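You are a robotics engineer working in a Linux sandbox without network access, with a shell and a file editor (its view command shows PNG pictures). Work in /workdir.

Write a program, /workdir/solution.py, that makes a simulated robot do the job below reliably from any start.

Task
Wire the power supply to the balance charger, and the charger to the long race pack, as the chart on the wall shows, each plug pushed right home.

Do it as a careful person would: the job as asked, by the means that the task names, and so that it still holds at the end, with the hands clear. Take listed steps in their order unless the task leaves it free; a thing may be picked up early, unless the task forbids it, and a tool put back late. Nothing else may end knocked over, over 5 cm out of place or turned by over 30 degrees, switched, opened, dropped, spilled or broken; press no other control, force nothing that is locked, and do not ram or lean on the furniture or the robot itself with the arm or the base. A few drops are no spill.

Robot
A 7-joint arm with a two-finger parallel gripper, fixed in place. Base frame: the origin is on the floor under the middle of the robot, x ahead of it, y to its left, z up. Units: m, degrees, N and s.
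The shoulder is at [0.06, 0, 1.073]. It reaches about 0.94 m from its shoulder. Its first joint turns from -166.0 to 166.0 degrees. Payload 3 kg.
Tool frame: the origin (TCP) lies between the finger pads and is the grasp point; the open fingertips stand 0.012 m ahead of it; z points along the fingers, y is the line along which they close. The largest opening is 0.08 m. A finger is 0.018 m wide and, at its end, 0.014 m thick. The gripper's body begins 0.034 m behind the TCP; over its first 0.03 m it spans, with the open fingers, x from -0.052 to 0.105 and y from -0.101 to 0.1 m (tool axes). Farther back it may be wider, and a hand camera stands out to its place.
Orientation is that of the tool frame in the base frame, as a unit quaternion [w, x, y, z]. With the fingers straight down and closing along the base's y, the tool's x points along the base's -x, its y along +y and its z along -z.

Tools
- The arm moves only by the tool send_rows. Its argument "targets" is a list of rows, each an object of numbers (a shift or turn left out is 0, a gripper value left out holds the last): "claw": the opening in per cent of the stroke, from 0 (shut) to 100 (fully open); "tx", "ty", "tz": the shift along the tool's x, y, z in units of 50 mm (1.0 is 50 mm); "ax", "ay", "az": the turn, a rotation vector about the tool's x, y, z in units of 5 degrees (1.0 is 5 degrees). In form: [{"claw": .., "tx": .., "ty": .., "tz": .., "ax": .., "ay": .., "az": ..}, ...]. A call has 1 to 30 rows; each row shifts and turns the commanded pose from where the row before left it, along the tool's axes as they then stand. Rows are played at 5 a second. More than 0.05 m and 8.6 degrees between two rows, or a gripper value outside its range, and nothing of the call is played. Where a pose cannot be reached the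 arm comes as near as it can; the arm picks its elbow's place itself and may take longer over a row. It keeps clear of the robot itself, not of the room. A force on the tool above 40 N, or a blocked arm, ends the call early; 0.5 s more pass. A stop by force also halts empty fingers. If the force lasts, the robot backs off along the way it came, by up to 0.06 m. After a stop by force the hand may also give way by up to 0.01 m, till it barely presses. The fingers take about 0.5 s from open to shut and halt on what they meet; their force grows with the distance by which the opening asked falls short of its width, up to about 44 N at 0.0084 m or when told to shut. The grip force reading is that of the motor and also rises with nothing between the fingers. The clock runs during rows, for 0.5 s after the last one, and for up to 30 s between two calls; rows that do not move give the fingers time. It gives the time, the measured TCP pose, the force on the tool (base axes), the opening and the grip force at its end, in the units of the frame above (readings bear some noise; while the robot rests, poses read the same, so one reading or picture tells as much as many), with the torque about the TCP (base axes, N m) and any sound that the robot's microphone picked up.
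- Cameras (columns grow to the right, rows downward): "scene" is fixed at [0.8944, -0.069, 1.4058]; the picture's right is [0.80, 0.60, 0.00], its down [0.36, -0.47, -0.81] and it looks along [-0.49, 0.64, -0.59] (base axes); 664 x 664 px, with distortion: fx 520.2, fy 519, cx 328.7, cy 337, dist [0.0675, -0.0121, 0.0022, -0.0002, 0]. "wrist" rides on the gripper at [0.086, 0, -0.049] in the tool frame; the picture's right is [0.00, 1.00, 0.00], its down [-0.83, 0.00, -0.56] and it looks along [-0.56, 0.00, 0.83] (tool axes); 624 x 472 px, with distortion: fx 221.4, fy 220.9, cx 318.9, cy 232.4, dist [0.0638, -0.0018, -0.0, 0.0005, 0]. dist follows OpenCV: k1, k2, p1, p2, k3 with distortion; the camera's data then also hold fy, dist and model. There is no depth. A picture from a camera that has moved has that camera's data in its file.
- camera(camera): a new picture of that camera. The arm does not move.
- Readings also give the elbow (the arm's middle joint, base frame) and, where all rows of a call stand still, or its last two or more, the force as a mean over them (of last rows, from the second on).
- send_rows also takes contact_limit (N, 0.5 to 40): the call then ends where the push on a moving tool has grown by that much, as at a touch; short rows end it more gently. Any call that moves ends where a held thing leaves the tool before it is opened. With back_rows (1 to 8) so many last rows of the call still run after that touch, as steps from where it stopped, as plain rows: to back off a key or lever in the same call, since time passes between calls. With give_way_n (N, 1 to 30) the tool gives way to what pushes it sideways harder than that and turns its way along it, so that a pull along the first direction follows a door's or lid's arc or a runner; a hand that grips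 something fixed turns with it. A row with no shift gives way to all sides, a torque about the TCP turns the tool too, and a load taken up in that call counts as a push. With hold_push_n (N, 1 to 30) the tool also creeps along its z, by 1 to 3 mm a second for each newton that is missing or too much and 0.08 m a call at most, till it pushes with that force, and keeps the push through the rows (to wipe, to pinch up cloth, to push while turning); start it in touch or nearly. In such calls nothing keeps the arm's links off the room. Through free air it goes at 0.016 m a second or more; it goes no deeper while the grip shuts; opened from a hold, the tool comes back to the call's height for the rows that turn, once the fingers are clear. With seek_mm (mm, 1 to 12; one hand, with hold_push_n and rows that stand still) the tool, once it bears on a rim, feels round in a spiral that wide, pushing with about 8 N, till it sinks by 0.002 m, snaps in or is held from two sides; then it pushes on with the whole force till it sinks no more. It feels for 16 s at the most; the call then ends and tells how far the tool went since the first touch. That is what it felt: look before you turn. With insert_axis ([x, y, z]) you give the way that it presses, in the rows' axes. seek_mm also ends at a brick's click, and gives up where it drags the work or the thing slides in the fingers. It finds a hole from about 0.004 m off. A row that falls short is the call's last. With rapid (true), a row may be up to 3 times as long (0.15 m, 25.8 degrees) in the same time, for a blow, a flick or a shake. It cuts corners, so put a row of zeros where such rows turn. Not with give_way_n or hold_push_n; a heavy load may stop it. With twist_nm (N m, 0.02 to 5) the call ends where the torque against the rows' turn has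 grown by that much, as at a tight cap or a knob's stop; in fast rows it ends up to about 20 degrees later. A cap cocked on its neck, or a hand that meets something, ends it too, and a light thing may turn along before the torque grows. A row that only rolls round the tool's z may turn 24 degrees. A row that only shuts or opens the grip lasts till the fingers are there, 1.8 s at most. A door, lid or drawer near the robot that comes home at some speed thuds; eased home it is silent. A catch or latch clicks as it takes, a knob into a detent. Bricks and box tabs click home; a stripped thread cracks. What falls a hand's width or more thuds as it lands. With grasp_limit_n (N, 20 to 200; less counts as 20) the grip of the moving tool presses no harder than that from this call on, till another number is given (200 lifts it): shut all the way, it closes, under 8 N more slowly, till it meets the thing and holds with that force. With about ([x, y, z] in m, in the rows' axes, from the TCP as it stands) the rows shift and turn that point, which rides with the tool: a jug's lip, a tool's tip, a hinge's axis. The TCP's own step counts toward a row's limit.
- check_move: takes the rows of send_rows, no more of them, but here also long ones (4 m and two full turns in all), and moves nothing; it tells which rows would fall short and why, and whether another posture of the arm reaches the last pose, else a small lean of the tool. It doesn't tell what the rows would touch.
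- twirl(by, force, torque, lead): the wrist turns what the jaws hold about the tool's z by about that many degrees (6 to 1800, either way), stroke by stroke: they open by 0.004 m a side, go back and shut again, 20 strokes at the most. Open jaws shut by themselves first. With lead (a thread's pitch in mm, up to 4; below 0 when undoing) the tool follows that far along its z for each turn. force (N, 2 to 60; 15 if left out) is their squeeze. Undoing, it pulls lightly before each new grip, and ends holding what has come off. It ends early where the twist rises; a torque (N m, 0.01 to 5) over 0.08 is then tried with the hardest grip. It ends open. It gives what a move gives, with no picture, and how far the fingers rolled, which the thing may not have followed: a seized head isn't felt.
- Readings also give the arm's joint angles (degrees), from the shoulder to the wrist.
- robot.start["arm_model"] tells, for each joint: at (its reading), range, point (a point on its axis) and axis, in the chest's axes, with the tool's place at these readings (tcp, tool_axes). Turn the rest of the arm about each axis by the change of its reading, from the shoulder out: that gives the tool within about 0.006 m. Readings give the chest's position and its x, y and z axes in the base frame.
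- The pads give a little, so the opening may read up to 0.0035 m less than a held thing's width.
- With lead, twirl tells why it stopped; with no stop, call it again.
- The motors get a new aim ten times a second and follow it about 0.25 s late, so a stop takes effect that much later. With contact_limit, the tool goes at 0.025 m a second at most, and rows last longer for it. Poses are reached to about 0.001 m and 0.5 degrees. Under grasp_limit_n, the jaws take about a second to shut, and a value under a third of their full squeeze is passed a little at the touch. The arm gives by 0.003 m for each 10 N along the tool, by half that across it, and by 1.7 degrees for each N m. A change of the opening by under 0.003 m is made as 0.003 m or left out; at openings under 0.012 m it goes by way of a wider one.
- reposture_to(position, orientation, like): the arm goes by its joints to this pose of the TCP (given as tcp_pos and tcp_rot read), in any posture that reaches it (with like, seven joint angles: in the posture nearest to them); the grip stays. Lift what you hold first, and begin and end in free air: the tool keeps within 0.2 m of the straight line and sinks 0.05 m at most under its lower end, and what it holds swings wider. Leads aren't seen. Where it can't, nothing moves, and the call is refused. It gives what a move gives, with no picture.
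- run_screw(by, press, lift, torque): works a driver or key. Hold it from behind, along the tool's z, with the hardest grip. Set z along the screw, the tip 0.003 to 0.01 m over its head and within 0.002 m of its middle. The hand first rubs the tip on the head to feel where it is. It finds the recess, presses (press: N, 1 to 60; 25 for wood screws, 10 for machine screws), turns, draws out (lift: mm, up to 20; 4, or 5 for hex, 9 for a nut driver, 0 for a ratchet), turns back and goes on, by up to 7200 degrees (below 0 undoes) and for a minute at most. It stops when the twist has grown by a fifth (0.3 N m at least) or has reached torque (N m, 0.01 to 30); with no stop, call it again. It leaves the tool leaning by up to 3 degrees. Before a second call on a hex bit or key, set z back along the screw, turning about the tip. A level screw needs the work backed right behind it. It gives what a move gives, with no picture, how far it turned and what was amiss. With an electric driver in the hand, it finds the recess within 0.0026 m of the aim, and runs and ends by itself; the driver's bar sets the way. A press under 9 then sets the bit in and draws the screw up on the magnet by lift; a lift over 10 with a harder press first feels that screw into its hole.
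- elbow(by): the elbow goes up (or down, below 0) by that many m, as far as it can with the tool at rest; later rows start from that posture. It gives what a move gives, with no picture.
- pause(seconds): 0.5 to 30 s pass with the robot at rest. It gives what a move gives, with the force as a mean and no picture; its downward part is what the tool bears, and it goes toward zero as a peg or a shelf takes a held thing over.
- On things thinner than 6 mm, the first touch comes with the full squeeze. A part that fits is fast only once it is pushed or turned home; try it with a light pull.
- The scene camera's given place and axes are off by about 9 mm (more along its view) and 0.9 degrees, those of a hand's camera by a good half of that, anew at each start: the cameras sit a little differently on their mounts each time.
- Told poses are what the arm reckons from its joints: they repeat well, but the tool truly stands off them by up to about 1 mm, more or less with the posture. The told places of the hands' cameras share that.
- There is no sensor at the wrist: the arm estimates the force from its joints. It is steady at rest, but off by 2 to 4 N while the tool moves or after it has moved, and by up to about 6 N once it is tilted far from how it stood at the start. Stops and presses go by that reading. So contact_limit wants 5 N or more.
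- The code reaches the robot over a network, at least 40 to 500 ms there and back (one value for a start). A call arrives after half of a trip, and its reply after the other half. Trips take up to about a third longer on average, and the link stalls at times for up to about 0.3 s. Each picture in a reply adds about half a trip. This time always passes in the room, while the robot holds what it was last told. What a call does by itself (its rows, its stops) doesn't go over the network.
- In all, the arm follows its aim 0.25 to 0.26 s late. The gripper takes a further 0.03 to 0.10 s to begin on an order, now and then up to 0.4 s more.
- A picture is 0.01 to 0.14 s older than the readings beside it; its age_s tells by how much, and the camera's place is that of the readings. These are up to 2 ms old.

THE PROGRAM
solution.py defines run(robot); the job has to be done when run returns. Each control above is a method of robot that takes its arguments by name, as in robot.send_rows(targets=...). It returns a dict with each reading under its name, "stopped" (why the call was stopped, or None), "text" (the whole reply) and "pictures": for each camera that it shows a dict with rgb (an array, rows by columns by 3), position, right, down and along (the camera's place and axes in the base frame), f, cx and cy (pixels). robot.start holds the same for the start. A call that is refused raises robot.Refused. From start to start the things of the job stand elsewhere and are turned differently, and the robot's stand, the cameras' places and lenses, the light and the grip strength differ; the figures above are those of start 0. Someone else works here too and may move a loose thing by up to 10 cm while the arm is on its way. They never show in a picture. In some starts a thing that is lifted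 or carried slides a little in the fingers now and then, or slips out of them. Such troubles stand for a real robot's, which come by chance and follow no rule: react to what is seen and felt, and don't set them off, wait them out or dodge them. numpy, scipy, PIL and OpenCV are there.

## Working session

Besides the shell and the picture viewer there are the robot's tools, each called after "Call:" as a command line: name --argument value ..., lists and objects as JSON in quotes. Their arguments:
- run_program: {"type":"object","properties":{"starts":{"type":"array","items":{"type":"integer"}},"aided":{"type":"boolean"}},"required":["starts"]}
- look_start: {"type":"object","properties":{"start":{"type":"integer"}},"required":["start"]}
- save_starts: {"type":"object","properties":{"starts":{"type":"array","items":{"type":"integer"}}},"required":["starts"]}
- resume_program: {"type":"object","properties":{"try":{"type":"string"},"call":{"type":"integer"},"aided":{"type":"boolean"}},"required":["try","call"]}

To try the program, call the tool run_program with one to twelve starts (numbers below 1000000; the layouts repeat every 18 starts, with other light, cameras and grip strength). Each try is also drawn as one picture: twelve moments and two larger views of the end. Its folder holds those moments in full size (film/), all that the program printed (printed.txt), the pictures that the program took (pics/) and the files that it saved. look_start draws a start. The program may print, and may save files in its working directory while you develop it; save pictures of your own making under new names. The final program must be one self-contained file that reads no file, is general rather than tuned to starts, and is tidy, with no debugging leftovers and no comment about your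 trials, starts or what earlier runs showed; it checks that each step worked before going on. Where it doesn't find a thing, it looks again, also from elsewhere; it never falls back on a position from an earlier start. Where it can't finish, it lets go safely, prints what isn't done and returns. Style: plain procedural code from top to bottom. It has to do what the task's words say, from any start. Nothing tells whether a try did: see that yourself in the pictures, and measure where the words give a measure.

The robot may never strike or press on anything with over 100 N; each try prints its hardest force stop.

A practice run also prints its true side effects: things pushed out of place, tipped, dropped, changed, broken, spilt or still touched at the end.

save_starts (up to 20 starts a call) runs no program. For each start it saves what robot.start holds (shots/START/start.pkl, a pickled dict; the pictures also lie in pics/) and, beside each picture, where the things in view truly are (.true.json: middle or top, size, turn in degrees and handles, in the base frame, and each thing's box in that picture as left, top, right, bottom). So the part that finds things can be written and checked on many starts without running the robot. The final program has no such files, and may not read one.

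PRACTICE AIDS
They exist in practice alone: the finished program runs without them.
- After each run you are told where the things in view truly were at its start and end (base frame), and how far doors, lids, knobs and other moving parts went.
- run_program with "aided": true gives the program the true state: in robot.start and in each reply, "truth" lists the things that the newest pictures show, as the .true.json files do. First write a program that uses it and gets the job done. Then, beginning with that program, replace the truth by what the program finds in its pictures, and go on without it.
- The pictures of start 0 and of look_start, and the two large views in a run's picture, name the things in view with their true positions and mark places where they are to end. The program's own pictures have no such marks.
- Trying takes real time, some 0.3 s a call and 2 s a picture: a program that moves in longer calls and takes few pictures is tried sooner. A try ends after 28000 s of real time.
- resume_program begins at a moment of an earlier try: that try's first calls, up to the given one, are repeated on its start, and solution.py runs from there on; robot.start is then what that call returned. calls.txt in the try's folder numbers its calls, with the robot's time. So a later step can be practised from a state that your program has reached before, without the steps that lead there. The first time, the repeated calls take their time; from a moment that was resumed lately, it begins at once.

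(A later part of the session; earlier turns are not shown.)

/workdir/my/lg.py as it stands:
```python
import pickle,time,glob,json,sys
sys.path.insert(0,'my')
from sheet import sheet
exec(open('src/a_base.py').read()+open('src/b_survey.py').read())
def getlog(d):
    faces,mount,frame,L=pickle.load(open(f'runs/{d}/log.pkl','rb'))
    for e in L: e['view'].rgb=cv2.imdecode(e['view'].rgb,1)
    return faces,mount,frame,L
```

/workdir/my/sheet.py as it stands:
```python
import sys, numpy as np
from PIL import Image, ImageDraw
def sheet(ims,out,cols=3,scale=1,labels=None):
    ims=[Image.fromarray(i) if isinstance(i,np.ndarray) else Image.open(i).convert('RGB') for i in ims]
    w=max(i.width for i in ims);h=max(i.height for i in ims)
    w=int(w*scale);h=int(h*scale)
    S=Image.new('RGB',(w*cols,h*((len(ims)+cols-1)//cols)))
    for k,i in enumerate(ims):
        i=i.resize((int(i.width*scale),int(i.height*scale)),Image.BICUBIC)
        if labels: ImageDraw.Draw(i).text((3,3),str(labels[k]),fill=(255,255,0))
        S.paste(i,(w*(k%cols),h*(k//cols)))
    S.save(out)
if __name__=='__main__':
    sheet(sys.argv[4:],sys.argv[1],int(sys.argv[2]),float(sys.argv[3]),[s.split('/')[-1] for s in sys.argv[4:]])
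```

View /workdir/my/z.png

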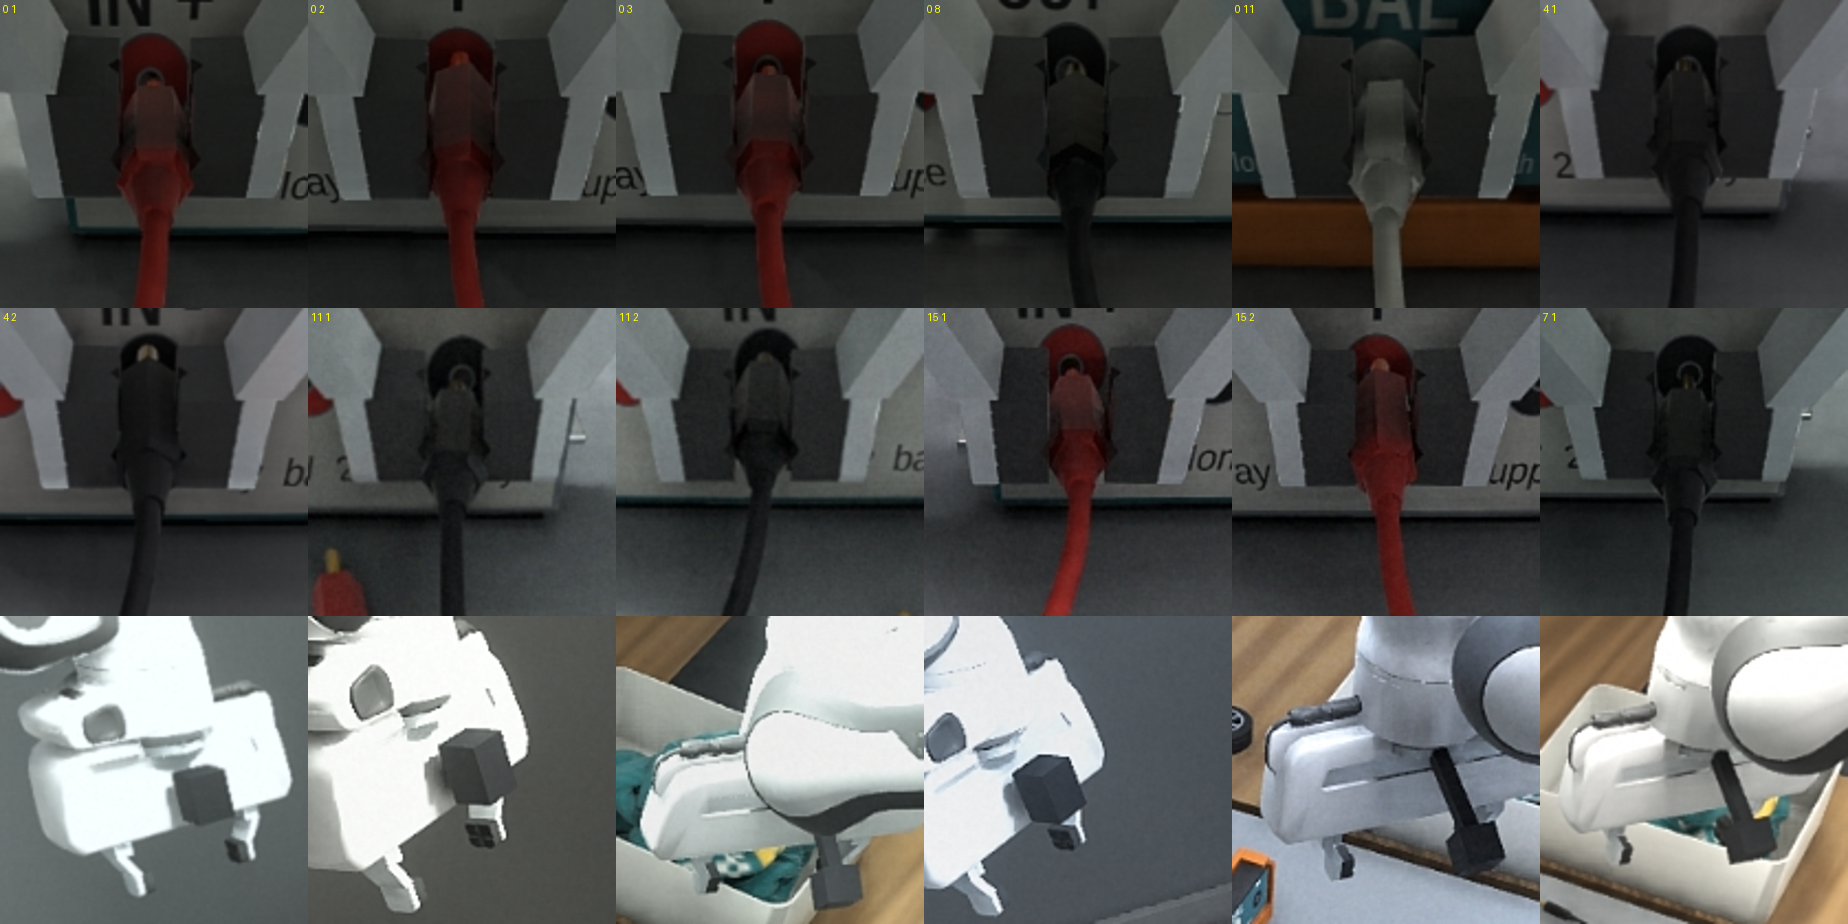

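```bash
cd /workdir; python3 - <<'E'
exec(open('my/lg.py').read())
for s in (0,5,7,11,13,15):
    L=getlog(f'006_start{s}')[3]
    for k in range(11):
        o=[]
        for st in ('down','shut','lifted','pre','in'):
            for e in L:
                if e['tag']==f'{k}{st}' and e['truth']:
                    p,R=e['tool']; t=min(e['truth'],key=lambda t:np.linalg.norm(t[1]-p)); f=-R[:,0]*[1,1,0]; f/=np.linalg.norm(f); d=(t[1]-p)*1000
                    o.append('%s %.0f,%.1f,%d w%.1f'%(st[:2],d@f,d[2],t[3],e['w']*1000))
        if o: print(s,k,' | '.join(o))
E
grep -v "take True\|PLUG True\|push True" runs/007_start7/dev.txt | cut -c1-110 | sed -n '20,60p'
```

```text
0 0 do 9,-8.7,90 w20.0 | sh 9,-7.7,91 w10.8 | li 8,-7.3,91 w10.8 | pr 9,-7.3,91 w10.8 | in 8,-7.2,90 w10.8
0 1 do 9,-8.8,90 w26.8 | sh 9,-7.8,91 w10.8 | li 9,-8.2,91 w10.8 | pr 9,-7.7,91 w10.8 | in 9,-7.9,90 w10.8
0 2 do 10,-9.1,90 w20.0 | sh 10,-8.1,91 w10.8 | li 10,-8.1,94 w10.4 | pr 9,-8.7,94 w10.4 | in 8,-11.3,100 w9.6
0 4 do 10,-8.8,90 w20.4 | sh 9,-7.8,90 w10.8 | li 9,-8.4,90 w10.8 | pr 9,-7.8,90 w10.8 | in 9,-8.1,90 w10.8
0 5 do 11,-8.9,90 w20.0 | sh 10,-6.8,90 w11.2 | li 11,-7.1,91 w10.0 | pr 10,-7.3,91 w10.0 | in 11,-7.5,90 w9.6
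0 8 do 11,-8.6,90 w20.0 | sh 10,-7.6,90 w10.8 | li 11,-7.9,90 w10.8 | pr 10,-8.1,90 w10.8 | in 10,-8.0,90 w10.8
0 9 do 10,-8.8,90 w26.8 | sh 10,-7.7,92 w10.8 | li 10,-7.6,92 w10.8 | pr 10,-11.1,95 w9.6 | in 9,-12.2,90 w9.6
5 0 do 11,-8.3,90 w19.7 | sh 11,-7.3,90 w11.1 | li 11,-7.4,90 w11.1 | pr 11,-7.6,90 w11.1 | in 11,-7.4,90 w11.1
5 1 do 11,-8.4,90 w20.1 | sh 10,-7.4,91 w11.1 | li 11,-7.0,91 w11.1 | pr 10,-7.4,91 w11.1 | in 10,-7.7,90 w11.1
5 2 do 10,-8.6,90 w20.1 | sh 10,-8.7,90 w11.1 | li 9,-8.6,90 w11.1 | pr 10,-7.5,90 w11.1 | in 9,-8.2,90 w11.1
7 0 do 11,-9.6,90 w19.9 | sh 11,-9.8,90 w10.9 | li 11,-9.6,90 w10.9 | pr 11,-9.8,90 w10.9 | in 3,-8.9,90 w10.9
7 1 do 9,-8.8,90 w26.9 | sh 10,-7.9,91 w10.9 | li 10,-8.1,92 w10.9 | pr 10,-8.8,93 w10.6 | in 6,-9.1,90 w9.8
7 3 do 10,-11.1,90 w19.6 | sh 10,-10.4,90 w10.9 | li 10,-10.1,90 w10.9 | pr 9,-10.5,90 w10.9 | in 5,-9.7,90 w10.9
11 0 do 11,-8.9,90 w23.7 | sh 12,-7.9,90 w10.8 | li 12,-8.6,90 w10.8 | pr 13,-8.6,90 w10.8 | in 12,-8.7,89 w10.8
11 1 do 8,-8.9,90 w30.8 | sh 10,-7.9,91 w10.8 | li 10,-8.3,91 w10.8 | pr 10,-8.4,91 w10.8 | in 9,-8.7,89 w10.8
11 2 do 10,-8.0,90 w19.8 | sh 10,-7.0,90 w10.9 | li 9,-7.6,90 w10.9
11 3 do 11,-9.2,90 w19.6 | sh 11,-8.3,90 w10.8 | li 10,-7.9,90 w10.8 | pr 10,-8.1,90 w10.8 | in 10,-8.8,89 w10.8
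11 4 do 10,-8.7,90 w23.8 | sh 9,-7.6,91 w10.8 | li 9,-7.4,91 w10.8
13 0 do 10,-8.9,90 w20.2 | sh 10,-7.9,90 w11.0 | li 10,-8.2,90 w11.0 | pr 10,-7.5,90 w11.0 | in 4,-8.0,90 w11.0
13 1 do 10,-8.1,90 w20.0 | sh 10,-6.0,91 w11.2 | li 9,-6.9,91 w11.0 | pr 10,-6.8,91 w11.0 | in 8,-6.2,90 w10.0
13 3 do 10,-8.2,90 w20.0 | sh 10,-7.2,90 w11.0 | li 10,-7.9,90 w11.0 | pr 10,-7.8,90 w11.0 | in 3,-7.7,90 w11.0
15 0 do 9,-10.1,90 w20.5 | sh 10,-9.6,89 w10.6 | li 10,-9.4,89 w10.6 | pr 10,-9.6,89 w10.6 | in 8,-9.3,90 w10.6
15 1 do 9,-9.9,90 w19.8 | sh 9,-9.0,91 w10.6 | li 9,-9.7,91 w10.6 | pr 9,-8.8,91 w10.6 | in 8,-9.0,91 w10.6
15 4 do 11,-8.8,90 w19.8 | sh 11,-7.8,90 w11.0 | li 10,-8.1,90 w11.0 | pr 11,-8.1,90 w11.0 | in 10,-7.8,90 w10.6
  grip black -176,-216,5,351,4 none
  grip black -189,-334,6,336,0 none
  grip white -29,-346,6,17,0 skew-15 d18 room7.2
MAP 8 t587 real41 r8/47 r7/47 b11/47 b14/48 w11/47 minscore 0.60 seated 5 
  grip white -52,-264,6,15,0 skew-20 d18 room12.0
MAP 9 t652 real42 r8/47 r8/47 b40/65 b15/48 w11/47 minscore 0.60 seated 6 
  grip red -139,-126,12,113,9 none
  grip black -176,-216,6,351,0 none
  grip black -189,-334,6,335,0 skew0 d18 room33.8
MAP 10 t717 real36 r8/47 r7/47 b12/47 b8/47 w11/47 minscore 0.60 seated 7 
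  grip black -173,-198,6,67,0 none
    stop t743 p-197,-272,14 w12.0 stopped in row 9: the force on the tool changed by as much as was aske 
  DRAG True black -173,-198,6,67,0 at -197,-271,13,81 to -211,-360,13 room11.1 merit4.3
MAP 11 t776 real45 r8/47 r7/47 b11/47 b9/47 w12/47 minscore 0.60 seated 7 
  grip black -201,-282,6,85,0 none
  DRAG True black -201,-282,6,85,0 at -205,-332,13,-95 to -210,-401,13 room8.2 merit5.3
  MISSING black 1
MAP 12 t865 real84 r9/47 r7/47 b12/47 b10/47 w12/47 minscore 0.60 seated 7 
  grip black -208,-350,6,92,0 none
  DRAG True black -208,-350,6,92,0 at -206,-402,13,-80 to -194,-471,13 room9.9 merit5.1
MAP 13 t924 real41 r8/47 r7/47 b11/47 b10/47 w12/47 minscore 0.60 seated 7 
  grip black -205,-418,6,107,0 none
  DRAG True black -205,-418,6,107,0 at -191,-466,13,-69 to -180,-494,13 room7.1 merit-7.9
MAP 14 t980 real35 r8/47 r8/47 b12/47 b11/47 w12/47 minscore 0.60 seated 7 
  grip black -200,-446,6,117,0 none
  DRAG True black -200,-446,6,117,0 at -65,-517,13,-91 to -77,-490,13 room6.2 merit-19.0
MAP 15 t1036 real38 r8/47 r8/47 b11/47 b11/47 w11/47 minscore 0.60 seated 7 
  grip black -199,-450,6,135,0 none
  DRAG True black -199,-450,6,135,0 at -164,-486,13,-60 to -135,-489,13 room6.8 merit-12.2
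MAP 16 t1095 real32 r8/47 r7/47 b34/65 b12/47 w12/47 minscore 0.53 seated 7 
  grip black -163,-444,6,122,0 none
  DRAG True black -163,-444,6,122,0 at -132,-493,13,-68 to -103,-499,13 room12.0 merit-11.6
MAP 17 t1150 real30 r8/47 r7/47 b11/47 b13/47 w11/47 minscore 0.60 seated 7 
  grip black -134,-443,6,115,0 none
  DRAG True black -134,-443,6,115,0 at -105,-499,13,-73 to -75,-498,13 room9.2 merit-16.3
MAP 18 t1205 real31 r8/47 r8/47 b11/47 b14/46 w11/47 minscore 0.59 seated 7 
  grip black -98,-440,6,106,0 none
  DRAG True black -98,-440,6,106,0 at -80,-494,13,-82 to -51,-498,13 room5.9 merit-15.2
MAP 19 t1260 real33 r8/47 r8/47 b12/47 b14/47 w12/47 minscore 0.60 seated 7 
  grip black -85,-433,6,107,0 none
END seated 7
```

```bash
cd /workdir && cat my/mk.sh && wc -l src/*.py && cat src/a_base.py
```

```text
cd /workdir; cat src/a_base.py src/b_survey.py src/c_map.py src/d_plan.py src/e_act.py > my/clean.py
if [ "$1" = dev ]; then cat my/clean.py src/x_dev.py > solution.py; else cp my/clean.py solution.py; fi
python3 -c "import solution"
  198 src/a_base.py
  182 src/b_survey.py
  227 src/c_map.py
  206 src/d_plan.py
  140 src/e_act.py
   93 src/x_aided.py
   68 src/x_dev.py
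 1114 total
"""Wire the supply to the charger, and the charger to the pack, as the wall chart shows.

The hand camera measures the ten sockets and, with them, its own mounting. Then, lead by lead, the
program maps the cables in three dimensions, takes a plug where fingers and hand have room, and
pushes it into its socket until it snaps home. Lengths are in m, angles in radians unless named.
"""
from itertools import combinations
from types import SimpleNamespace

import cv2
import numpy as np
from scipy import ndimage
from scipy.optimize import least_squares
from scipy.spatial.transform import Rotation

UP = np.array([0.0, 0.0, 1.0])
BENCH_GUESS = 0.75
BENCH_DEPTH = 0.29
SOCKET_HEIGHT = 0.042
SOCKET_RADIUS = 0.009

# Along each face, from its first socket to the right: the sockets, and the ends of the housing.
# "beside" is roughly how far that first socket lies from the charger's.
DEVICES = {
    "charger": dict(sockets={"IN +": (0.0, "red"), "IN -": (0.038, "black"), "OUT +": (0.106, "red"),
                             "OUT -": (0.144, "black"), "BAL": (0.182, "white")},
                    ends=(-0.021, 0.206), height=0.078, proud=0.0, beside=0.0),
    "supply": dict(sockets={"+": (0.0, "red"), "-": (0.040, "black")},
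                   ends=(-0.088, 0.069), height=0.084, proud=0.0, beside=-0.153),
    "pack": dict(sockets={"+": (0.0, "red"), "BAL": (0.045, "white"), "-": (0.090, "black")},
                 ends=(-0.032, 0.122), height=0.072, proud=0.006, beside=0.297),
}

# Places of the hand camera for the survey: along the faces, before them, height, swing and tilt in degrees.
SURVEY_VIEWS = ((0.37, 0.14, 0.17, -30, -15), (0.40, 0.10, 0.17, 80, 0), (0.34, 0.09, 0.13, 25, 30),
                (0.21, 0.10, 0.17, 85, 0), (0.14, 0.12, 0.17, -25, -15), (0.07, 0.12, 0.12, 10, 30),
                (0.02, 0.10, 0.17, -80, 0), (-0.09, 0.09, 0.15, -30, 25), (-0.19, 0.10, 0.17, -75, 0),
                (-0.15, 0.12, 0.17, 30, -12))

# The leads. A plug's pose is (x, y, z of its nose, where the pin begins; yaw; pitch).
COLOURS = ("red", "black", "white")
PIN_LENGTH = {"red": 0.015, "black": 0.015, "white": 0.009}
PLUG_COUNT = {"red": 4, "black": 4, "white": 2}
PLUG_LENGTH = 0.036
PLUG_AXIS = 0.0055
CABLE_LENGTHS = (0.31, 0.45)
CABLE_STEP = 0.007

# The map of the bench, in the bench's frame.
MAP_CORNER = np.array([-0.39, -0.555, -0.005])
MAP_CELL = np.array([0.0015, 0.0015, 0.0035])
MAP_SHAPE = (310, 630, 24)
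MAP_VIEWS = ((-0.13, 0.20), (-0.25, 0.21), (-0.25, 0.06), (-0.13, 0.00), (-0.25, -0.10), (-0.13, -0.17),
             (-0.25, -0.27), (-0.13, -0.36), (-0.25, -0.43))

# The wiring of the chart, in two stages: the sockets that each lead joins, the left one first.
STAGES = (((("supply", "+"), ("charger", "IN +")), (("supply", "-"), ("charger", "IN -"))),
          ((("charger", "OUT +"), ("pack", "+")), (("charger", "BAL"), ("pack", "BAL")),
           (("charger", "OUT -"), ("pack", "-"))))

# Handling: the tilt of the fingers, heights of the tool point, and where on the bench the hand may work.
TILT = np.radians(8)
GRIP_HEIGHT = 0.0145
CARRY_HEIGHT = 0.074
CLEAR_HEIGHT = 0.115
WORK_AREA = np.array([(-0.26, -0.50), (-0.04, 0.31)])
BENCH_RIGHT_END = -0.575


class GiveUp(Exception):
    """The job cannot be carried on safely."""


# ---------------------------------------------------------------- geometry

def heading(angle):
    return np.array([np.cos(angle), np.sin(angle), 0.0])


def wrap(angle):
    return (angle + np.pi) % (2 * np.pi) - np.pi


def hand_axes(yaw, tilt=TILT):
    """Tool axes with the fingers down, the camera behind them and the tips tilted forward by tilt."""
    level = np.column_stack([-heading(yaw), heading(yaw + np.pi / 2), -UP])
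    return level @ Rotation.from_rotvec([0, -tilt, 0]).as_matrix()


# ---------------------------------------------------------------- moving

def tool_pose(job):
    """The measured pose of the tool in job.frame, the frame that all poses and views are kept in."""
    w, x, y, z = job.reading["tcp_rot"]
    origin, axes = job.frame
    return (job.reading["tcp_pos"] - origin) @ axes, axes.T @ Rotation.from_quat([x, y, z, w]).as_matrix()


def rows_between(start, end, step, turn=np.radians(8)):
    (p0, r0), (p1, r1) = start, end
    spin = Rotation.from_matrix(r0.T @ r1).as_rotvec()
    count = max(1, int(np.ceil(max(np.linalg.norm(p1 - p0) / step, np.linalg.norm(spin) / turn))))
    rows = []
    for i in range(count):
        axes = r0 @ Rotation.from_rotvec(spin * i / count).as_matrix()
        values = np.r_[axes.T @ (p1 - p0) / 0.05, np.degrees(spin) / 5] / count
        rows.append(dict(zip(("tx", "ty", "tz", "ax", "ay", "az"), map(float, values))))
    return rows


def send(job, rows, **limits):
    """Play rows; False if a force ended them early. job.heard collects the sounds."""
    for i in range(0, len(rows), 30):
        job.reading = job.robot.send_rows(targets=rows[i:i + 30], **limits)
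        job.heard += "".join(line for line in job.reading["text"].split("\n") if line.startswith("heard"))
        if job.reading["stopped"]:
            job.aim = tool_pose(job)
            return False
    return True


def travel(job, poses, step=0.04, opening=None, **limits):
    """Move through the poses and come to rest. False if the last one was not reached."""
    rows = []
    for start, end in zip([job.aim] + poses[:-1], poses):
        rows += rows_between(start, end, step)
    if opening is not None:
        rows[0]["claw"] = float(100 * opening / 0.08)
    if not send(job, rows + [dict(tx=0.0)], **limits):
        return False
    reached = np.linalg.norm(tool_pose(job)[0] - poses[-1][0]) < 0.004
    job.aim = poses[-1] if reached else tool_pose(job)
    return reached


def move(job, position, axes=None, **options):
    return travel(job, [(np.array(position, float), job.aim[1] if axes is None else axes)], **options)


def set_opening(job, opening):
    send(job, [dict(claw=float(100 * opening / 0.08)), dict(tx=0.0), dict(tx=0.0)])
    return job.reading["grip_width"]


# ---------------------------------------------------------------- cameras

def as_view(picture):
    return SimpleNamespace(
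        rgb=np.asarray(picture["rgb"]), position=np.array(picture["position"], float),
        axes=np.column_stack([picture["right"], picture["down"], picture["along"]]),
        focal=np.array([picture["f"], picture.get("fy", picture["f"])], float),
        centre=np.array([picture["cx"], picture["cy"]], float),
        dist=np.array(picture.get("dist", np.zeros(5)), float))


def remounted(view, mount):
    """The view with the camera shifted by mount[:3] and turned by mount[3:] in its own axes."""
    return SimpleNamespace(**{**vars(view), "position": view.position + view.axes @ mount[:3],
                              "axes": view.axes @ Rotation.from_rotvec(mount[3:]).as_matrix()})


def take_picture(job, camera="wrist"):
    view = as_view(job.robot.camera(camera=camera)["pictures"][camera])
    origin, axes = job.frame
    view.position, view.axes = (view.position - origin) @ axes, axes.T @ view.axes
    return view


def project(view, points):
    """Pixels of points; those behind the camera or far outside its field land off the picture."""
    local = (points - view.position) @ view.axes
    depth = np.maximum(local[..., 2], 1e-6)
    x, y = np.clip(local[..., 0] / depth, -2.5, 2.5), np.clip(local[..., 1] / depth, -2.5, 2.5)
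    k1, k2, p1, p2, k3 = view.dist
    r2 = x * x + y * y
    bounded = np.minimum(r2, 4.0)
    gain = 1 + bounded * (k1 + bounded * (k2 + bounded * k3))
    bent = np.stack([x * gain + 2 * p1 * x * y + p2 * (r2 + 2 * x * x),
                     y * gain + 2 * p2 * x * y + p1 * (r2 + 2 * y * y)], -1)
    return np.where(local[..., 2:] > 1e-3, bent * view.focal + view.centre, -1000.0)


def sample(image, pixels, outside=0):
    pixels = pixels.astype(np.float32)
    return cv2.remap(image, pixels[..., 0], pixels[..., 1], cv2.INTER_LINEAR, borderValue=(outside,) * 4)


def plane_grid(origin, along_columns, along_rows, columns, rows):
    i, j = np.meshgrid(np.arange(columns), np.arange(rows))
    return origin + i[..., None] * along_columns + j[..., None] * along_rows


def camera_pose(place, yaw, tilt):
    """The tool pose that puts the hand camera at place."""
    axes = hand_axes(yaw, tilt)
    return place - axes @ np.array([0.086, 0.0, -0.049]), axes
```

```bash
cd /workdir && cat src/b_survey.py
```

```text
# ---------------------------------------------------------------- finding the sockets

def spot_charger(view):
    """The charger's first socket and its facing, from the olive display in its teal top; or None."""
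    cell = 0.002
    grid = plane_grid(np.array([-1.1, -1.1, BENCH_GUESS + DEVICES["charger"]["height"]]),
                      np.array([cell, 0, 0]), np.array([0, cell, 0]), 1100, 1100)
    red, green, blue = np.moveaxis(sample(view.rgb, project(view, grid)).astype(np.float32), -1, 0)
    teal = (np.minimum(green, blue) - red > 0.22 * (green + red) + 4).astype(np.uint8)
    contours, family = cv2.findContours(teal, cv2.RETR_CCOMP, cv2.CHAIN_APPROX_NONE)
    best, least = None, 0.6
    for contour, (_, _, _, parent) in zip(contours, family[0] if contours else []):
        if parent < 0 or len(contour) < 40 or cv2.contourArea(contours[parent]) * cell ** 2 < 0.015:
            continue
        inside = cv2.drawContours(np.zeros_like(teal), [contour], 0, 1, -1) > 0
        points = grid[inside][:, :2]
        spread, axes = np.linalg.eigh(np.cov(points.T))
        short, long = np.sqrt(12 * spread)
        misfit = abs(np.log(long / 0.083)) + abs(np.log(short / 0.030)) \
            + abs(np.log(len(points) * cell ** 2 / (long * short)))
        if misfit < least and np.median(green[inside]) > 1.03 * np.median(blue[inside]):
            middle = np.append(points.mean(0), BENCH_GUESS + SOCKET_HEIGHT)
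            inward = axes[:, 0] * np.sign(axes[:, 0] @ middle[:2])
            yaw = np.arctan2(inward[1], inward[0])
            best, least = (middle - 0.057 * heading(yaw) + 0.056 * heading(yaw + np.pi / 2), yaw), misfit
    return best


def locate_charger(job):
    """Try the first pictures, then look round with the hand camera from where the hand stands."""
    for camera in ("scene", "wrist"):
        found = spot_charger(as_view(job.robot.start["pictures"][camera]))
        if found:
            return found
    position = job.aim[0]
    first = np.arctan2(position[1], position[0])
    for swing in np.radians([0, -35, -70, -35, 0, 35]):
        move(job, 0.47 * heading(first + swing) + (BENCH_GUESS + 0.35) * UP, hand_axes(first + swing, 0), opening=0.08)
        for camera in ("scene", "wrist"):
            found = spot_charger(take_picture(job, camera))
            if found:
                return found
    raise GiveUp("the charger was not found")


def socket_place(face, offset):
    """face is (x, y, z of the first socket, yaw of the way in)."""
    return face[:3] + offset * heading(face[3] - np.pi / 2)


def socket_match(view, middle, yaw, colour, half_width, half_height, cell):
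    """How well each point of a patch of the face round middle looks like a socket, and the points."""
    margin = round((0.0065 if colour == "white" else SOCKET_RADIUS + 0.002) / cell)
    radius = np.hypot(*np.mgrid[-margin:margin + 1, -margin:margin + 1]) * cell
    hole, collar, rim = (np.clip((radius - r) / max(0.0008, 2 * cell) + 0.5, 0, 1)
                         for r in (0.002, 0.0029, SOCKET_RADIUS))
    pattern = {"red": collar - rim, "black": rim + 0.3 * (hole - collar), "white": hole}[colour]
    columns, rows = round(half_width / cell) + margin, round(half_height / cell) + margin
    right, down = cell * heading(yaw - np.pi / 2), -cell * UP
    grid = plane_grid(middle - columns * right - rows * down, right, down, 2 * columns + 1, 2 * rows + 1)
    patch = sample(view.rgb.astype(np.float32), project(view, grid))
    channel = patch[..., 0] - patch[..., 1] if colour == "red" else patch[..., 1]
    score = cv2.matchTemplate(np.ascontiguousarray(channel), pattern.astype(np.float32), cv2.TM_CCOEFF_NORMED)
    redness = cv2.blur((patch[..., 0] - patch[..., 1]) / (patch[..., 0] + patch[..., 1] + 1), (margin, margin))
    inner = (slice(margin, -margin),) * 2
    return np.where((redness[inner] > 0.2) == (colour == "red"), score, 0), grid[inner]


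def spot_face(view, name, guess):
    """The face whose red and black sockets are spaced as this device's, near guess; or None."""
    sockets = [s for s in DEVICES[name]["sockets"].values() if s[1] != "white"]
    span = sockets[-1][0]
    found = {}
    for colour in ("red", "black"):
        score, grid = socket_match(view, socket_place(guess, span / 2), guess[3], colour,
                                   span / 2 + 0.06, 0.035, 0.0007)
        peaks = (score > 0.55) & (score == ndimage.maximum_filter(score, 13))
        rays = grid[peaks] - view.position
        found[colour] = view.position + rays * (guess[2] - view.position[2]) / rays[:, 2:], score[peaks]
    best, most = None, 0.0
    for first in found["red"][0]:
        for last in found["black"][0]:
            yaw = np.arctan2(*(last - first)[1::-1]) + np.pi / 2
            scale = np.linalg.norm(last - first) / span
            if abs(scale - 1) > 0.2 or abs(wrap(yaw - guess[3])) > np.radians(25):
                continue
            face = np.append(first, guess[3] + wrap(yaw - guess[3]))
            scores = [found[colour][1][np.linalg.norm(found[colour][0] - socket_place(face, offset * scale), axis=1)
                                       < 0.005].max(initial=0) for offset, colour in sockets]
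            if min(scores) > 0 and sum(scores) > most:
                best, most = face, sum(scores)
    return best


def socket_pixel(view, place, yaw, colour, reach):
    """The pixel of the socket's middle, sought within reach of place; None if it is not clearly seen."""
    score, grid = socket_match(view, place, yaw, colour, reach, reach, 0.00025)
    j, i = np.unravel_index(score.argmax(), score.shape)
    if score[j, i] < 0.8 or not (0 < j < len(score) - 1 and 0 < i < len(score) - 1):
        return None
    middle = grid[j, i].copy()
    for before, after, stride in ((score[j, i - 1], score[j, i + 1], grid[j, i + 1] - grid[j, i]),
                                  (score[j - 1, i], score[j + 1, i], grid[j + 1, i] - grid[j, i])):
        middle += stride * 0.5 * (before - after) / (before - 2 * score[j, i] + after - 1e-9)
    return project(view, middle)


def adjust(job, views, reach):
    """Fit the faces and the camera's mounting to the sockets seen. Gives the good sightings per device."""
    names = list(job.faces)
    sightings = []
    for view in views:
        seen = remounted(view, job.mount)
        for name, face in job.faces.items():
            for offset, colour in DEVICES[name]["sockets"].values():
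                place = socket_place(face, offset)
                distance = np.linalg.norm(place - seen.position)
                if distance < 0.28 and (place - seen.position) @ heading(face[3]) > 0.4 * distance:
                    pixel = socket_pixel(seen, place, face[3], colour, reach)
                    if pixel is not None:
                        sightings.append((name, view, offset, pixel))
    start = np.concatenate([job.mount] + [job.faces[name] for name in names])

    def misfit(values):
        faces = dict(zip(names, values[6:].reshape(-1, 4)))
        pixels = [project(remounted(view, values[:6]), socket_place(faces[name], offset)) - pixel
                  for name, view, offset, pixel in sightings]
        return np.concatenate(pixels + [values[:3] * 40, values[3:6] * 20, values[6:] - start[6:],
                                        np.diff(values[8::4]) * 1000, np.diff(values[9::4]) * 100])

    fit = least_squares(misfit, start, loss="soft_l1", f_scale=0.6, x_scale=0.002)
    job.mount = fit.x[:6]
    job.faces = dict(zip(names, fit.x[6:].reshape(-1, 4)))
    errors = np.linalg.norm(fit.fun[:2 * len(sightings)].reshape(-1, 2), axis=1)
    return {name: sum(s[0] == name and error < 1.5 for s, error in zip(sightings, errors)) for name in names}


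def view_face(job, face, along, before, height, swing, tilt):
    """A picture from a place given relative to a face's first socket; swing and tilt in degrees."""
    place = socket_place(face, along) - before * heading(face[3]) + (height - SOCKET_HEIGHT) * UP
    position, axes = camera_pose(place, face[3] + np.radians(swing), np.radians(tilt))
    above = np.append(position[:2], max(position[2], job.aim[0][2]))
    travel(job, [(above, axes), (position, axes)], opening=0.012)
    return take_picture(job)


def survey(job):
    """Measure the faces and how the hand camera sits, and change to the bench's frame.

    That frame lies on the bench under the charger's first socket, with x into the sockets.
    """
    guess = np.append(*locate_charger(job))
    views = []
    for name, device in DEVICES.items():
        if name != "charger":
            guess = np.append(socket_place(job.faces["charger"], device["beside"]), job.faces["charger"][3])
        middle = max(offset for offset, _ in device["sockets"].values()) / 2
        for shift, before, height in ((0, 0.13, 0.15), (0, 0.16, 0.18), (-0.04, 0.15, 0.16), (0.04, 0.15, 0.16)):
            near = np.append(socket_place(guess, shift), guess[3])
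            view = view_face(job, near, middle, before, height, 0, 15)
            face = spot_face(remounted(view, job.mount), name, near)
            if face is not None:
                break
        else:
            raise GiveUp(f"the sockets of the {name} were not found")
        job.faces[name] = face
        views.append(view)
        adjust(job, views, 0.006)
    for rise in (0.0, 0.02):
        for along, before, height, swing, tilt in SURVEY_VIEWS:
            views.append(view_face(job, job.faces["charger"], along, before, height + rise, swing, tilt))
            adjust(job, views, 0.01)
        counts = adjust(job, views, 0.003)
        if all(counts[name] >= 2.5 * len(device["sockets"]) for name, device in DEVICES.items()):
            break
    else:
        raise GiveUp("the sockets could not be measured")
    first = job.faces["charger"]
    origin, axes = first[:3] - SOCKET_HEIGHT * UP, Rotation.from_rotvec(first[3] * UP).as_matrix()
    job.frame = origin, axes
    job.aim = (job.aim[0] - origin) @ axes, axes.T @ job.aim[1]
    job.faces = {name: np.append((face[:3] - origin) @ axes, face[3] - first[3]) for name, face in job.faces.items()}
```

```bash
cd /workdir && cat src/c_map.py
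```

```text
# ---------------------------------------------------------------- mapping the leads

def ramp(value, low, high):
    return np.clip((value - low) / (high - low), 0, 1)


def hand_mask(view, tool, opening):
    """1 where the hand hides the picture."""
    mask = np.zeros(view.rgb.shape[:2], np.uint8)
    half = opening / 2
    outlines = [[(x, y, z) for x in (-0.011, 0.011) for y, z in
                 ((half + 0.016, 0.014), (-half - 0.016, 0.014), (half + 0.034, -0.036), (-half - 0.034, -0.036))],
                [(x, y, -0.032) for x in (-0.036, 0.034) for y in np.linspace(-0.11, 0.11, 9)]]
    for outline in outlines:
        pixels = project(view, tool[0] + np.array(outline) @ tool[1].T)
        cv2.fillConvexPoly(mask, cv2.convexHull(np.vstack([pixels, pixels + (0, 400)]).astype(np.int32)), 1)
    return mask


def colour_scores(view, window):
    """Per pixel, how much it looks like red, black or white lead, or like a pin, against its surroundings."""
    rgb = cv2.GaussianBlur(view.rgb, (0, 0), 0.5)
    around = cv2.medianBlur(rgb, window) + np.float32(6)
    grey = np.median(around[::4, ::4][:len(around) // 8].reshape(-1, 3), axis=0)
    lift = np.log((rgb + np.float32(6)) / around)
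    red, green, blue = np.moveaxis(np.log(rgb * (grey.mean() / grey) + 20), -1, 0)
    redness, yellowness = red - green, green - blue
    plain = ramp(np.maximum(redness, yellowness), 0.3, 0.18)
    dark = ramp(-lift[..., 1], 0.25, 0.75)
    return np.dstack([ramp(redness - 1.2 * np.maximum(yellowness, 0), 0.2, 0.5),
                      np.minimum(ndimage.grey_closing(dark, 7), 3 * dark) * plain,
                      ramp(lift[..., 0] + 0.5 * (lift[..., 0] - lift[..., 2]), 0.06, 0.2) * plain,
                      ramp(yellowness, 0.1, 0.32) * ramp(redness - yellowness, 0.1, -0.1)]).astype(np.float32)


def build_map(job, views):
    """For every cell above the bench, how well all views agree on each colour of lead, and on a pin."""
    columns, rows, layers = MAP_SHAPE
    total = np.full((layers, rows, columns, 4), 0.3 * np.log(0.2), np.float32)
    weight = np.full_like(total, 0.3)
    x, y = (MAP_CORNER[i] + MAP_CELL[i] * np.arange(MAP_SHAPE[i], dtype=np.float32) for i in (0, 1))
    for view in views:
        scores = colour_scores(view, 2 * int(4.5 / view.position[2]) + 1)
        hidden = np.dstack([np.delete(scores[..., :3], i, -1).max(-1) for i in range(3)] + [0 * view.hidden])
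        trust = ((1 - 0.8 * hidden) * (1 - view.hidden[..., None])).astype(np.float32)
        matrix = np.array([[view.focal[0], 0, view.centre[0]], [0, view.focal[1], view.centre[1]], [0, 0, 1]])
        images = [cv2.undistort(image, matrix, view.dist) for image in (trust * np.log(0.06 + scores), trust)]
        near = np.minimum(1, 0.07 / ((x - view.position[0]) ** 2 + (y[:, None] - view.position[1]) ** 2
                                     + view.position[2] ** 2))[..., None].astype(np.float32) ** 2
        for k in range(layers):
            corner = MAP_CORNER + k * MAP_CELL[2] * UP - view.position
            warp = matrix @ view.axes.T @ np.column_stack([np.diag(MAP_CELL)[:, :2], corner])
            for target, image in zip((total, weight), images):
                target[k] += near * cv2.warpPerspective(image, warp, (columns, rows),
                                                        flags=cv2.INTER_LINEAR | cv2.WARP_INVERSE_MAP)
    volume = np.exp(total / weight)
    for front, right, left, _ in device_boxes(job):
        volume[:, np.searchsorted(y, right):np.searchsorted(y, left), np.searchsorted(x, front):] = 0
    return dict(zip(COLOURS + ("pin",), np.ascontiguousarray(volume.transpose(3, 2, 1, 0))))


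def device_boxes(job):
    """Each housing as (x of its front, y of its right end, y of its left end, height)."""
    return [(job.faces[name][0] - device["proud"], job.faces[name][1] - device["ends"][1],
             job.faces[name][1] - device["ends"][0], device["height"]) for name, device in DEVICES.items()]


def map_values(volume, points):
    cells = np.moveaxis((points - MAP_CORNER) / MAP_CELL, -1, 0)
    return ndimage.map_coordinates(volume, cells, order=1, cval=0.15)


def pointing(yaw, pitch):
    return np.stack([np.cos(yaw) * np.cos(pitch), np.sin(yaw) * np.cos(pitch), np.sin(pitch)], -1)


def plug_points(poses, along, across):
    """Points of a lattice, given in mm, on each of the plug poses."""
    along, across = (0.001 * grid.reshape(-1, 1) for grid in np.meshgrid(along, across))
    yaw, pitch = poses[..., 3, None], poses[..., 4, None]
    return poses[..., None, :3] + along * pointing(yaw, pitch) + across * pointing(yaw + np.pi / 2, 0 * yaw)


def plug_score(volumes, colour, poses):
    """About 1 where a pose fits the body, the pin and the first bit of cable of a loose plug."""
    def mean(name, along, across):
        return map_values(volumes[name], plug_points(poses, along, across)).mean(-1)

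    pin = np.linspace(2, 1000 * PIN_LENGTH[colour] - 2, 5)
    body = np.linspace(-25, -1.5, 7)
    return (0.5 * (mean(colour, body, [-4, 0, 4]) - 0.7 * mean(colour, body[1:], [-9, 9]))
            + 0.15 * (mean(colour, [-1.5], [-3, 0, 3]) - mean(colour, [2.5, 5], [-3, 0, 3]))
            + 0.15 * (mean(colour, [-32, -36, -40], [0]) - mean(colour, [-36, -40], [-7, 7]))
            + 0.3 * (mean("pin", pin, [0]) - mean("pin", pin, [-5, 5]))
            - 2.0 * abs(poses[..., 2] - PLUG_AXIS) - 0.15 * abs(poses[..., 4]))


def fit_plug(volumes, colour, pose):
    steps = np.stack(np.meshgrid(*[[0, -1, 1]] * 5), -1).reshape(-1, 5) * (0.002, 0.002, 0.002, 0.08, 0.08)
    for scale in (1, 1, 0.7, 0.5, 0.35, 0.25, 0.15):
        poses = pose + scale * steps
        scores = plug_score(volumes, colour, poses)
        pose = poses[scores.argmax()]
    return pose, scores.max()


def find_plugs(volumes, colour):
    """Poses and scores of what may be loose plugs, the best first."""
    yaw, ahead = (grid.ravel() for grid in np.meshgrid(np.radians(np.arange(0, 360, 10)), np.arange(3, 28, 4) / 1000))
    guesses = []
    for layer, count in ((3, 40), (5, 16), (7, 12), (9, 12), (11, 12)):
        thick = ndimage.uniform_filter(volumes[colour][..., layer], 7)
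        thick[ndimage.maximum_filter(volumes["pin"][..., layer], 41) < 0.25] *= 0.7
        cells = np.argwhere((thick > 0.35) & (thick == ndimage.maximum_filter(thick, 9)))
        for i, j in cells[np.argsort(-thick[tuple(cells.T)])[:count]]:
            noses = MAP_CORNER + MAP_CELL * (i, j, layer) + ahead[:, None] * pointing(yaw, 0 * yaw)
            poses = np.column_stack([noses, yaw, 0 * yaw])
            scores = plug_score(volumes, colour, poses)
            guesses.append((poses[scores.argmax()], scores.max()))
    fits = [fit_plug(volumes, colour, pose) for pose, _ in sorted(guesses, key=lambda guess: -guess[1])[:24]]
    plugs = []
    for pose, score in sorted(fits, key=lambda fit: -fit[1]):
        middles = [plug_points(other, [-15], [0])[0] for other in [pose] + [plug[0] for plug in plugs]]
        if all(np.linalg.norm(middles[0] - other) > 0.011 for other in middles[1:]):
            plugs.append((pose, score))
    return plugs


def trace_cable(volume, pose, others):
    """Follow the cable out of a plug by beam search. Gives (cost, points) of the best way to each other plug."""
    bend, dip = (grid.ravel() for grid in np.meshgrid(np.radians([0, -7, 7, -15, 15, -28, 28]),
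                                                      np.radians([0, -10, 10])))
    rears = np.array([plug_points(other, [-1000 * PLUG_LENGTH], [0])[0] for other in others])
    points = plug_points(pose, [-1000 * PLUG_LENGTH], [0])
    yaw, pitch, cost = np.array([pose[3] + np.pi]), np.array([-pose[4]]), np.zeros(1)
    history = [(points, None)]
    ways = [(np.inf, None)] * len(others)
    shortest, longest = CABLE_LENGTHS
    for step in range(1, round(longest / CABLE_STEP) + 1):
        parent = np.repeat(np.arange(len(cost)), len(bend))
        yaw, pitch = (yaw[:, None] + bend).ravel(), np.clip(0.9 * pitch[:, None] + dip, -1.1, 1.1).ravel()
        points = points[parent] + CABLE_STEP * pointing(yaw, pitch)
        points[:, 2] = np.maximum(points[:, 2], np.where(points[:, 0] > -BENCH_DEPTH, 0.002, -0.005))
        side = 0.006 * pointing(yaw + np.pi / 2, 0 * yaw)
        ridge = map_values(volume, points) - 0.25 * (map_values(volume, points + side) + map_values(volume, points - side))
        cost = (cost[:, None] + 1.5 * bend ** 2 + 2.0 * dip ** 2).ravel() + 1 - np.sqrt(np.clip(ridge, 0, 1)) \
            + 2.0 * abs(points[:, 2])
        gaps = np.linalg.norm(points[:, None] - rears, axis=2)
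        length = step * CABLE_STEP
        order = np.argsort(cost + 100 * np.maximum(gaps.min(1) + length - longest, 0))[:4000]
        cells = np.round(np.column_stack([points[order] / (0.002, 0.002, 0.003), yaw[order] / 0.2]))
        keep = order[np.sort(np.unique(cells @ (1e9, 1e6, 1e3, 1), return_index=True)[1])[:500]]
        points, yaw, pitch, cost, gaps = points[keep], yaw[keep], pitch[keep], cost[keep], gaps[keep]
        history.append((points, parent[keep]))
        if length < shortest:
            continue
        if cost.min() > min(way[0] for way in ways) + 6:
            break
        for n, other in enumerate(others):
            totals = cost + (gaps[:, n] / 0.005) ** 2 + 2 * wrap(yaw - other[3]) ** 2
            index, way = totals.argmin(), []
            if totals[index] < ways[n][0]:
                for layer, parents in history[::-1]:
                    way.append(layer[index])
                    index = 0 if parents is None else parents[index]
                ways[n] = totals.min(), np.array(way[::-1])
    return ways


def socket_colour(socket):
    return DEVICES[socket[0]]["sockets"][socket[1]][1]


def seated_pose(job, socket):
    """The pose of a plug that is home in this socket."""
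    return np.append(socket_place(job.faces[socket[0]], DEVICES[socket[0]]["sockets"][socket[1]][0]), (0, 0))


def find_leads(job, volumes, colour):
    """The likeliest pairing of plugs, loose or seated, into the leads of one colour."""
    ends = [SimpleNamespace(pose=seated_pose(job, socket), socket=socket, score=0.6)
            for socket in sorted(job.seated) if socket_colour(socket) == colour]
    loose = [SimpleNamespace(pose=pose, socket=None, score=score) for pose, score in find_plugs(volumes, colour)
             if score > 0.25 and all(np.linalg.norm(plug_points(pose, [-15], [0]) - plug_points(end.pose, [-15], [0]))
                                     > 0.018 for end in ends)]
    ends += loose[:PLUG_COUNT[colour] - len(ends) + 2]
    if len(ends) < 2:
        return []
    ways = [trace_cable(volumes[colour], end.pose, [other.pose for other in ends if other is not end])
            if n < PLUG_COUNT[colour] or end.score > 0.4 else [(np.inf, None)] * len(ends) for n, end in enumerate(ends)]
    leads = []
    for i, j in combinations(range(len(ends)), 2):
        (there, forth), (back, reverse) = ways[i][j - 1], ways[j][i]
        cost = min(there, back) + 25 * (max(0.55 - ends[i].score, 0) + max(0.55 - ends[j].score, 0))
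        if cost < 40:
            leads.append(SimpleNamespace(colour=colour, ends=[ends[i], ends[j]], cost=cost,
                                         cable=forth if there < back else reverse[::-1]))
    for count in range(PLUG_COUNT[colour] // 2, 0, -1):
        sets = [chosen for chosen in combinations(leads, count)
                if len({id(end) for lead in chosen for end in lead.ends}) == 2 * count]
        if sets:
            return list(min(sets, key=lambda chosen: sum(lead.cost for lead in chosen)))
    return []


def hand_view(job):
    view = remounted(take_picture(job), job.mount)
    view.hidden = hand_mask(view, tool_pose(job), job.reading["grip_width"])
    return view


def map_leads(job):
    """Look over the bench and find all five leads; look again from other places if one is missing."""
    for shift in ((0, 0, 0.22), (-0.02, -0.05, 0.20), (0.03, 0.04, 0.25), (0, 0, 0.18)):
        places = [np.append(place, 0) + shift for place in MAP_VIEWS]
        views = []
        for place in places if job.aim[0][1] > -0.1 else places[::-1]:
            move(job, *camera_pose(place, 0, np.radians(-15)), opening=0.012)
            views.append(hand_view(job))
        volumes = build_map(job, views)
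        leads = [lead for colour in COLOURS for lead in find_leads(job, volumes, colour)]
        if 2 * len(leads) == sum(PLUG_COUNT.values()):
            job.seated = {end.socket for lead in leads for end in lead.ends if end.socket}
            return leads
    raise GiveUp("not all leads were found")
```

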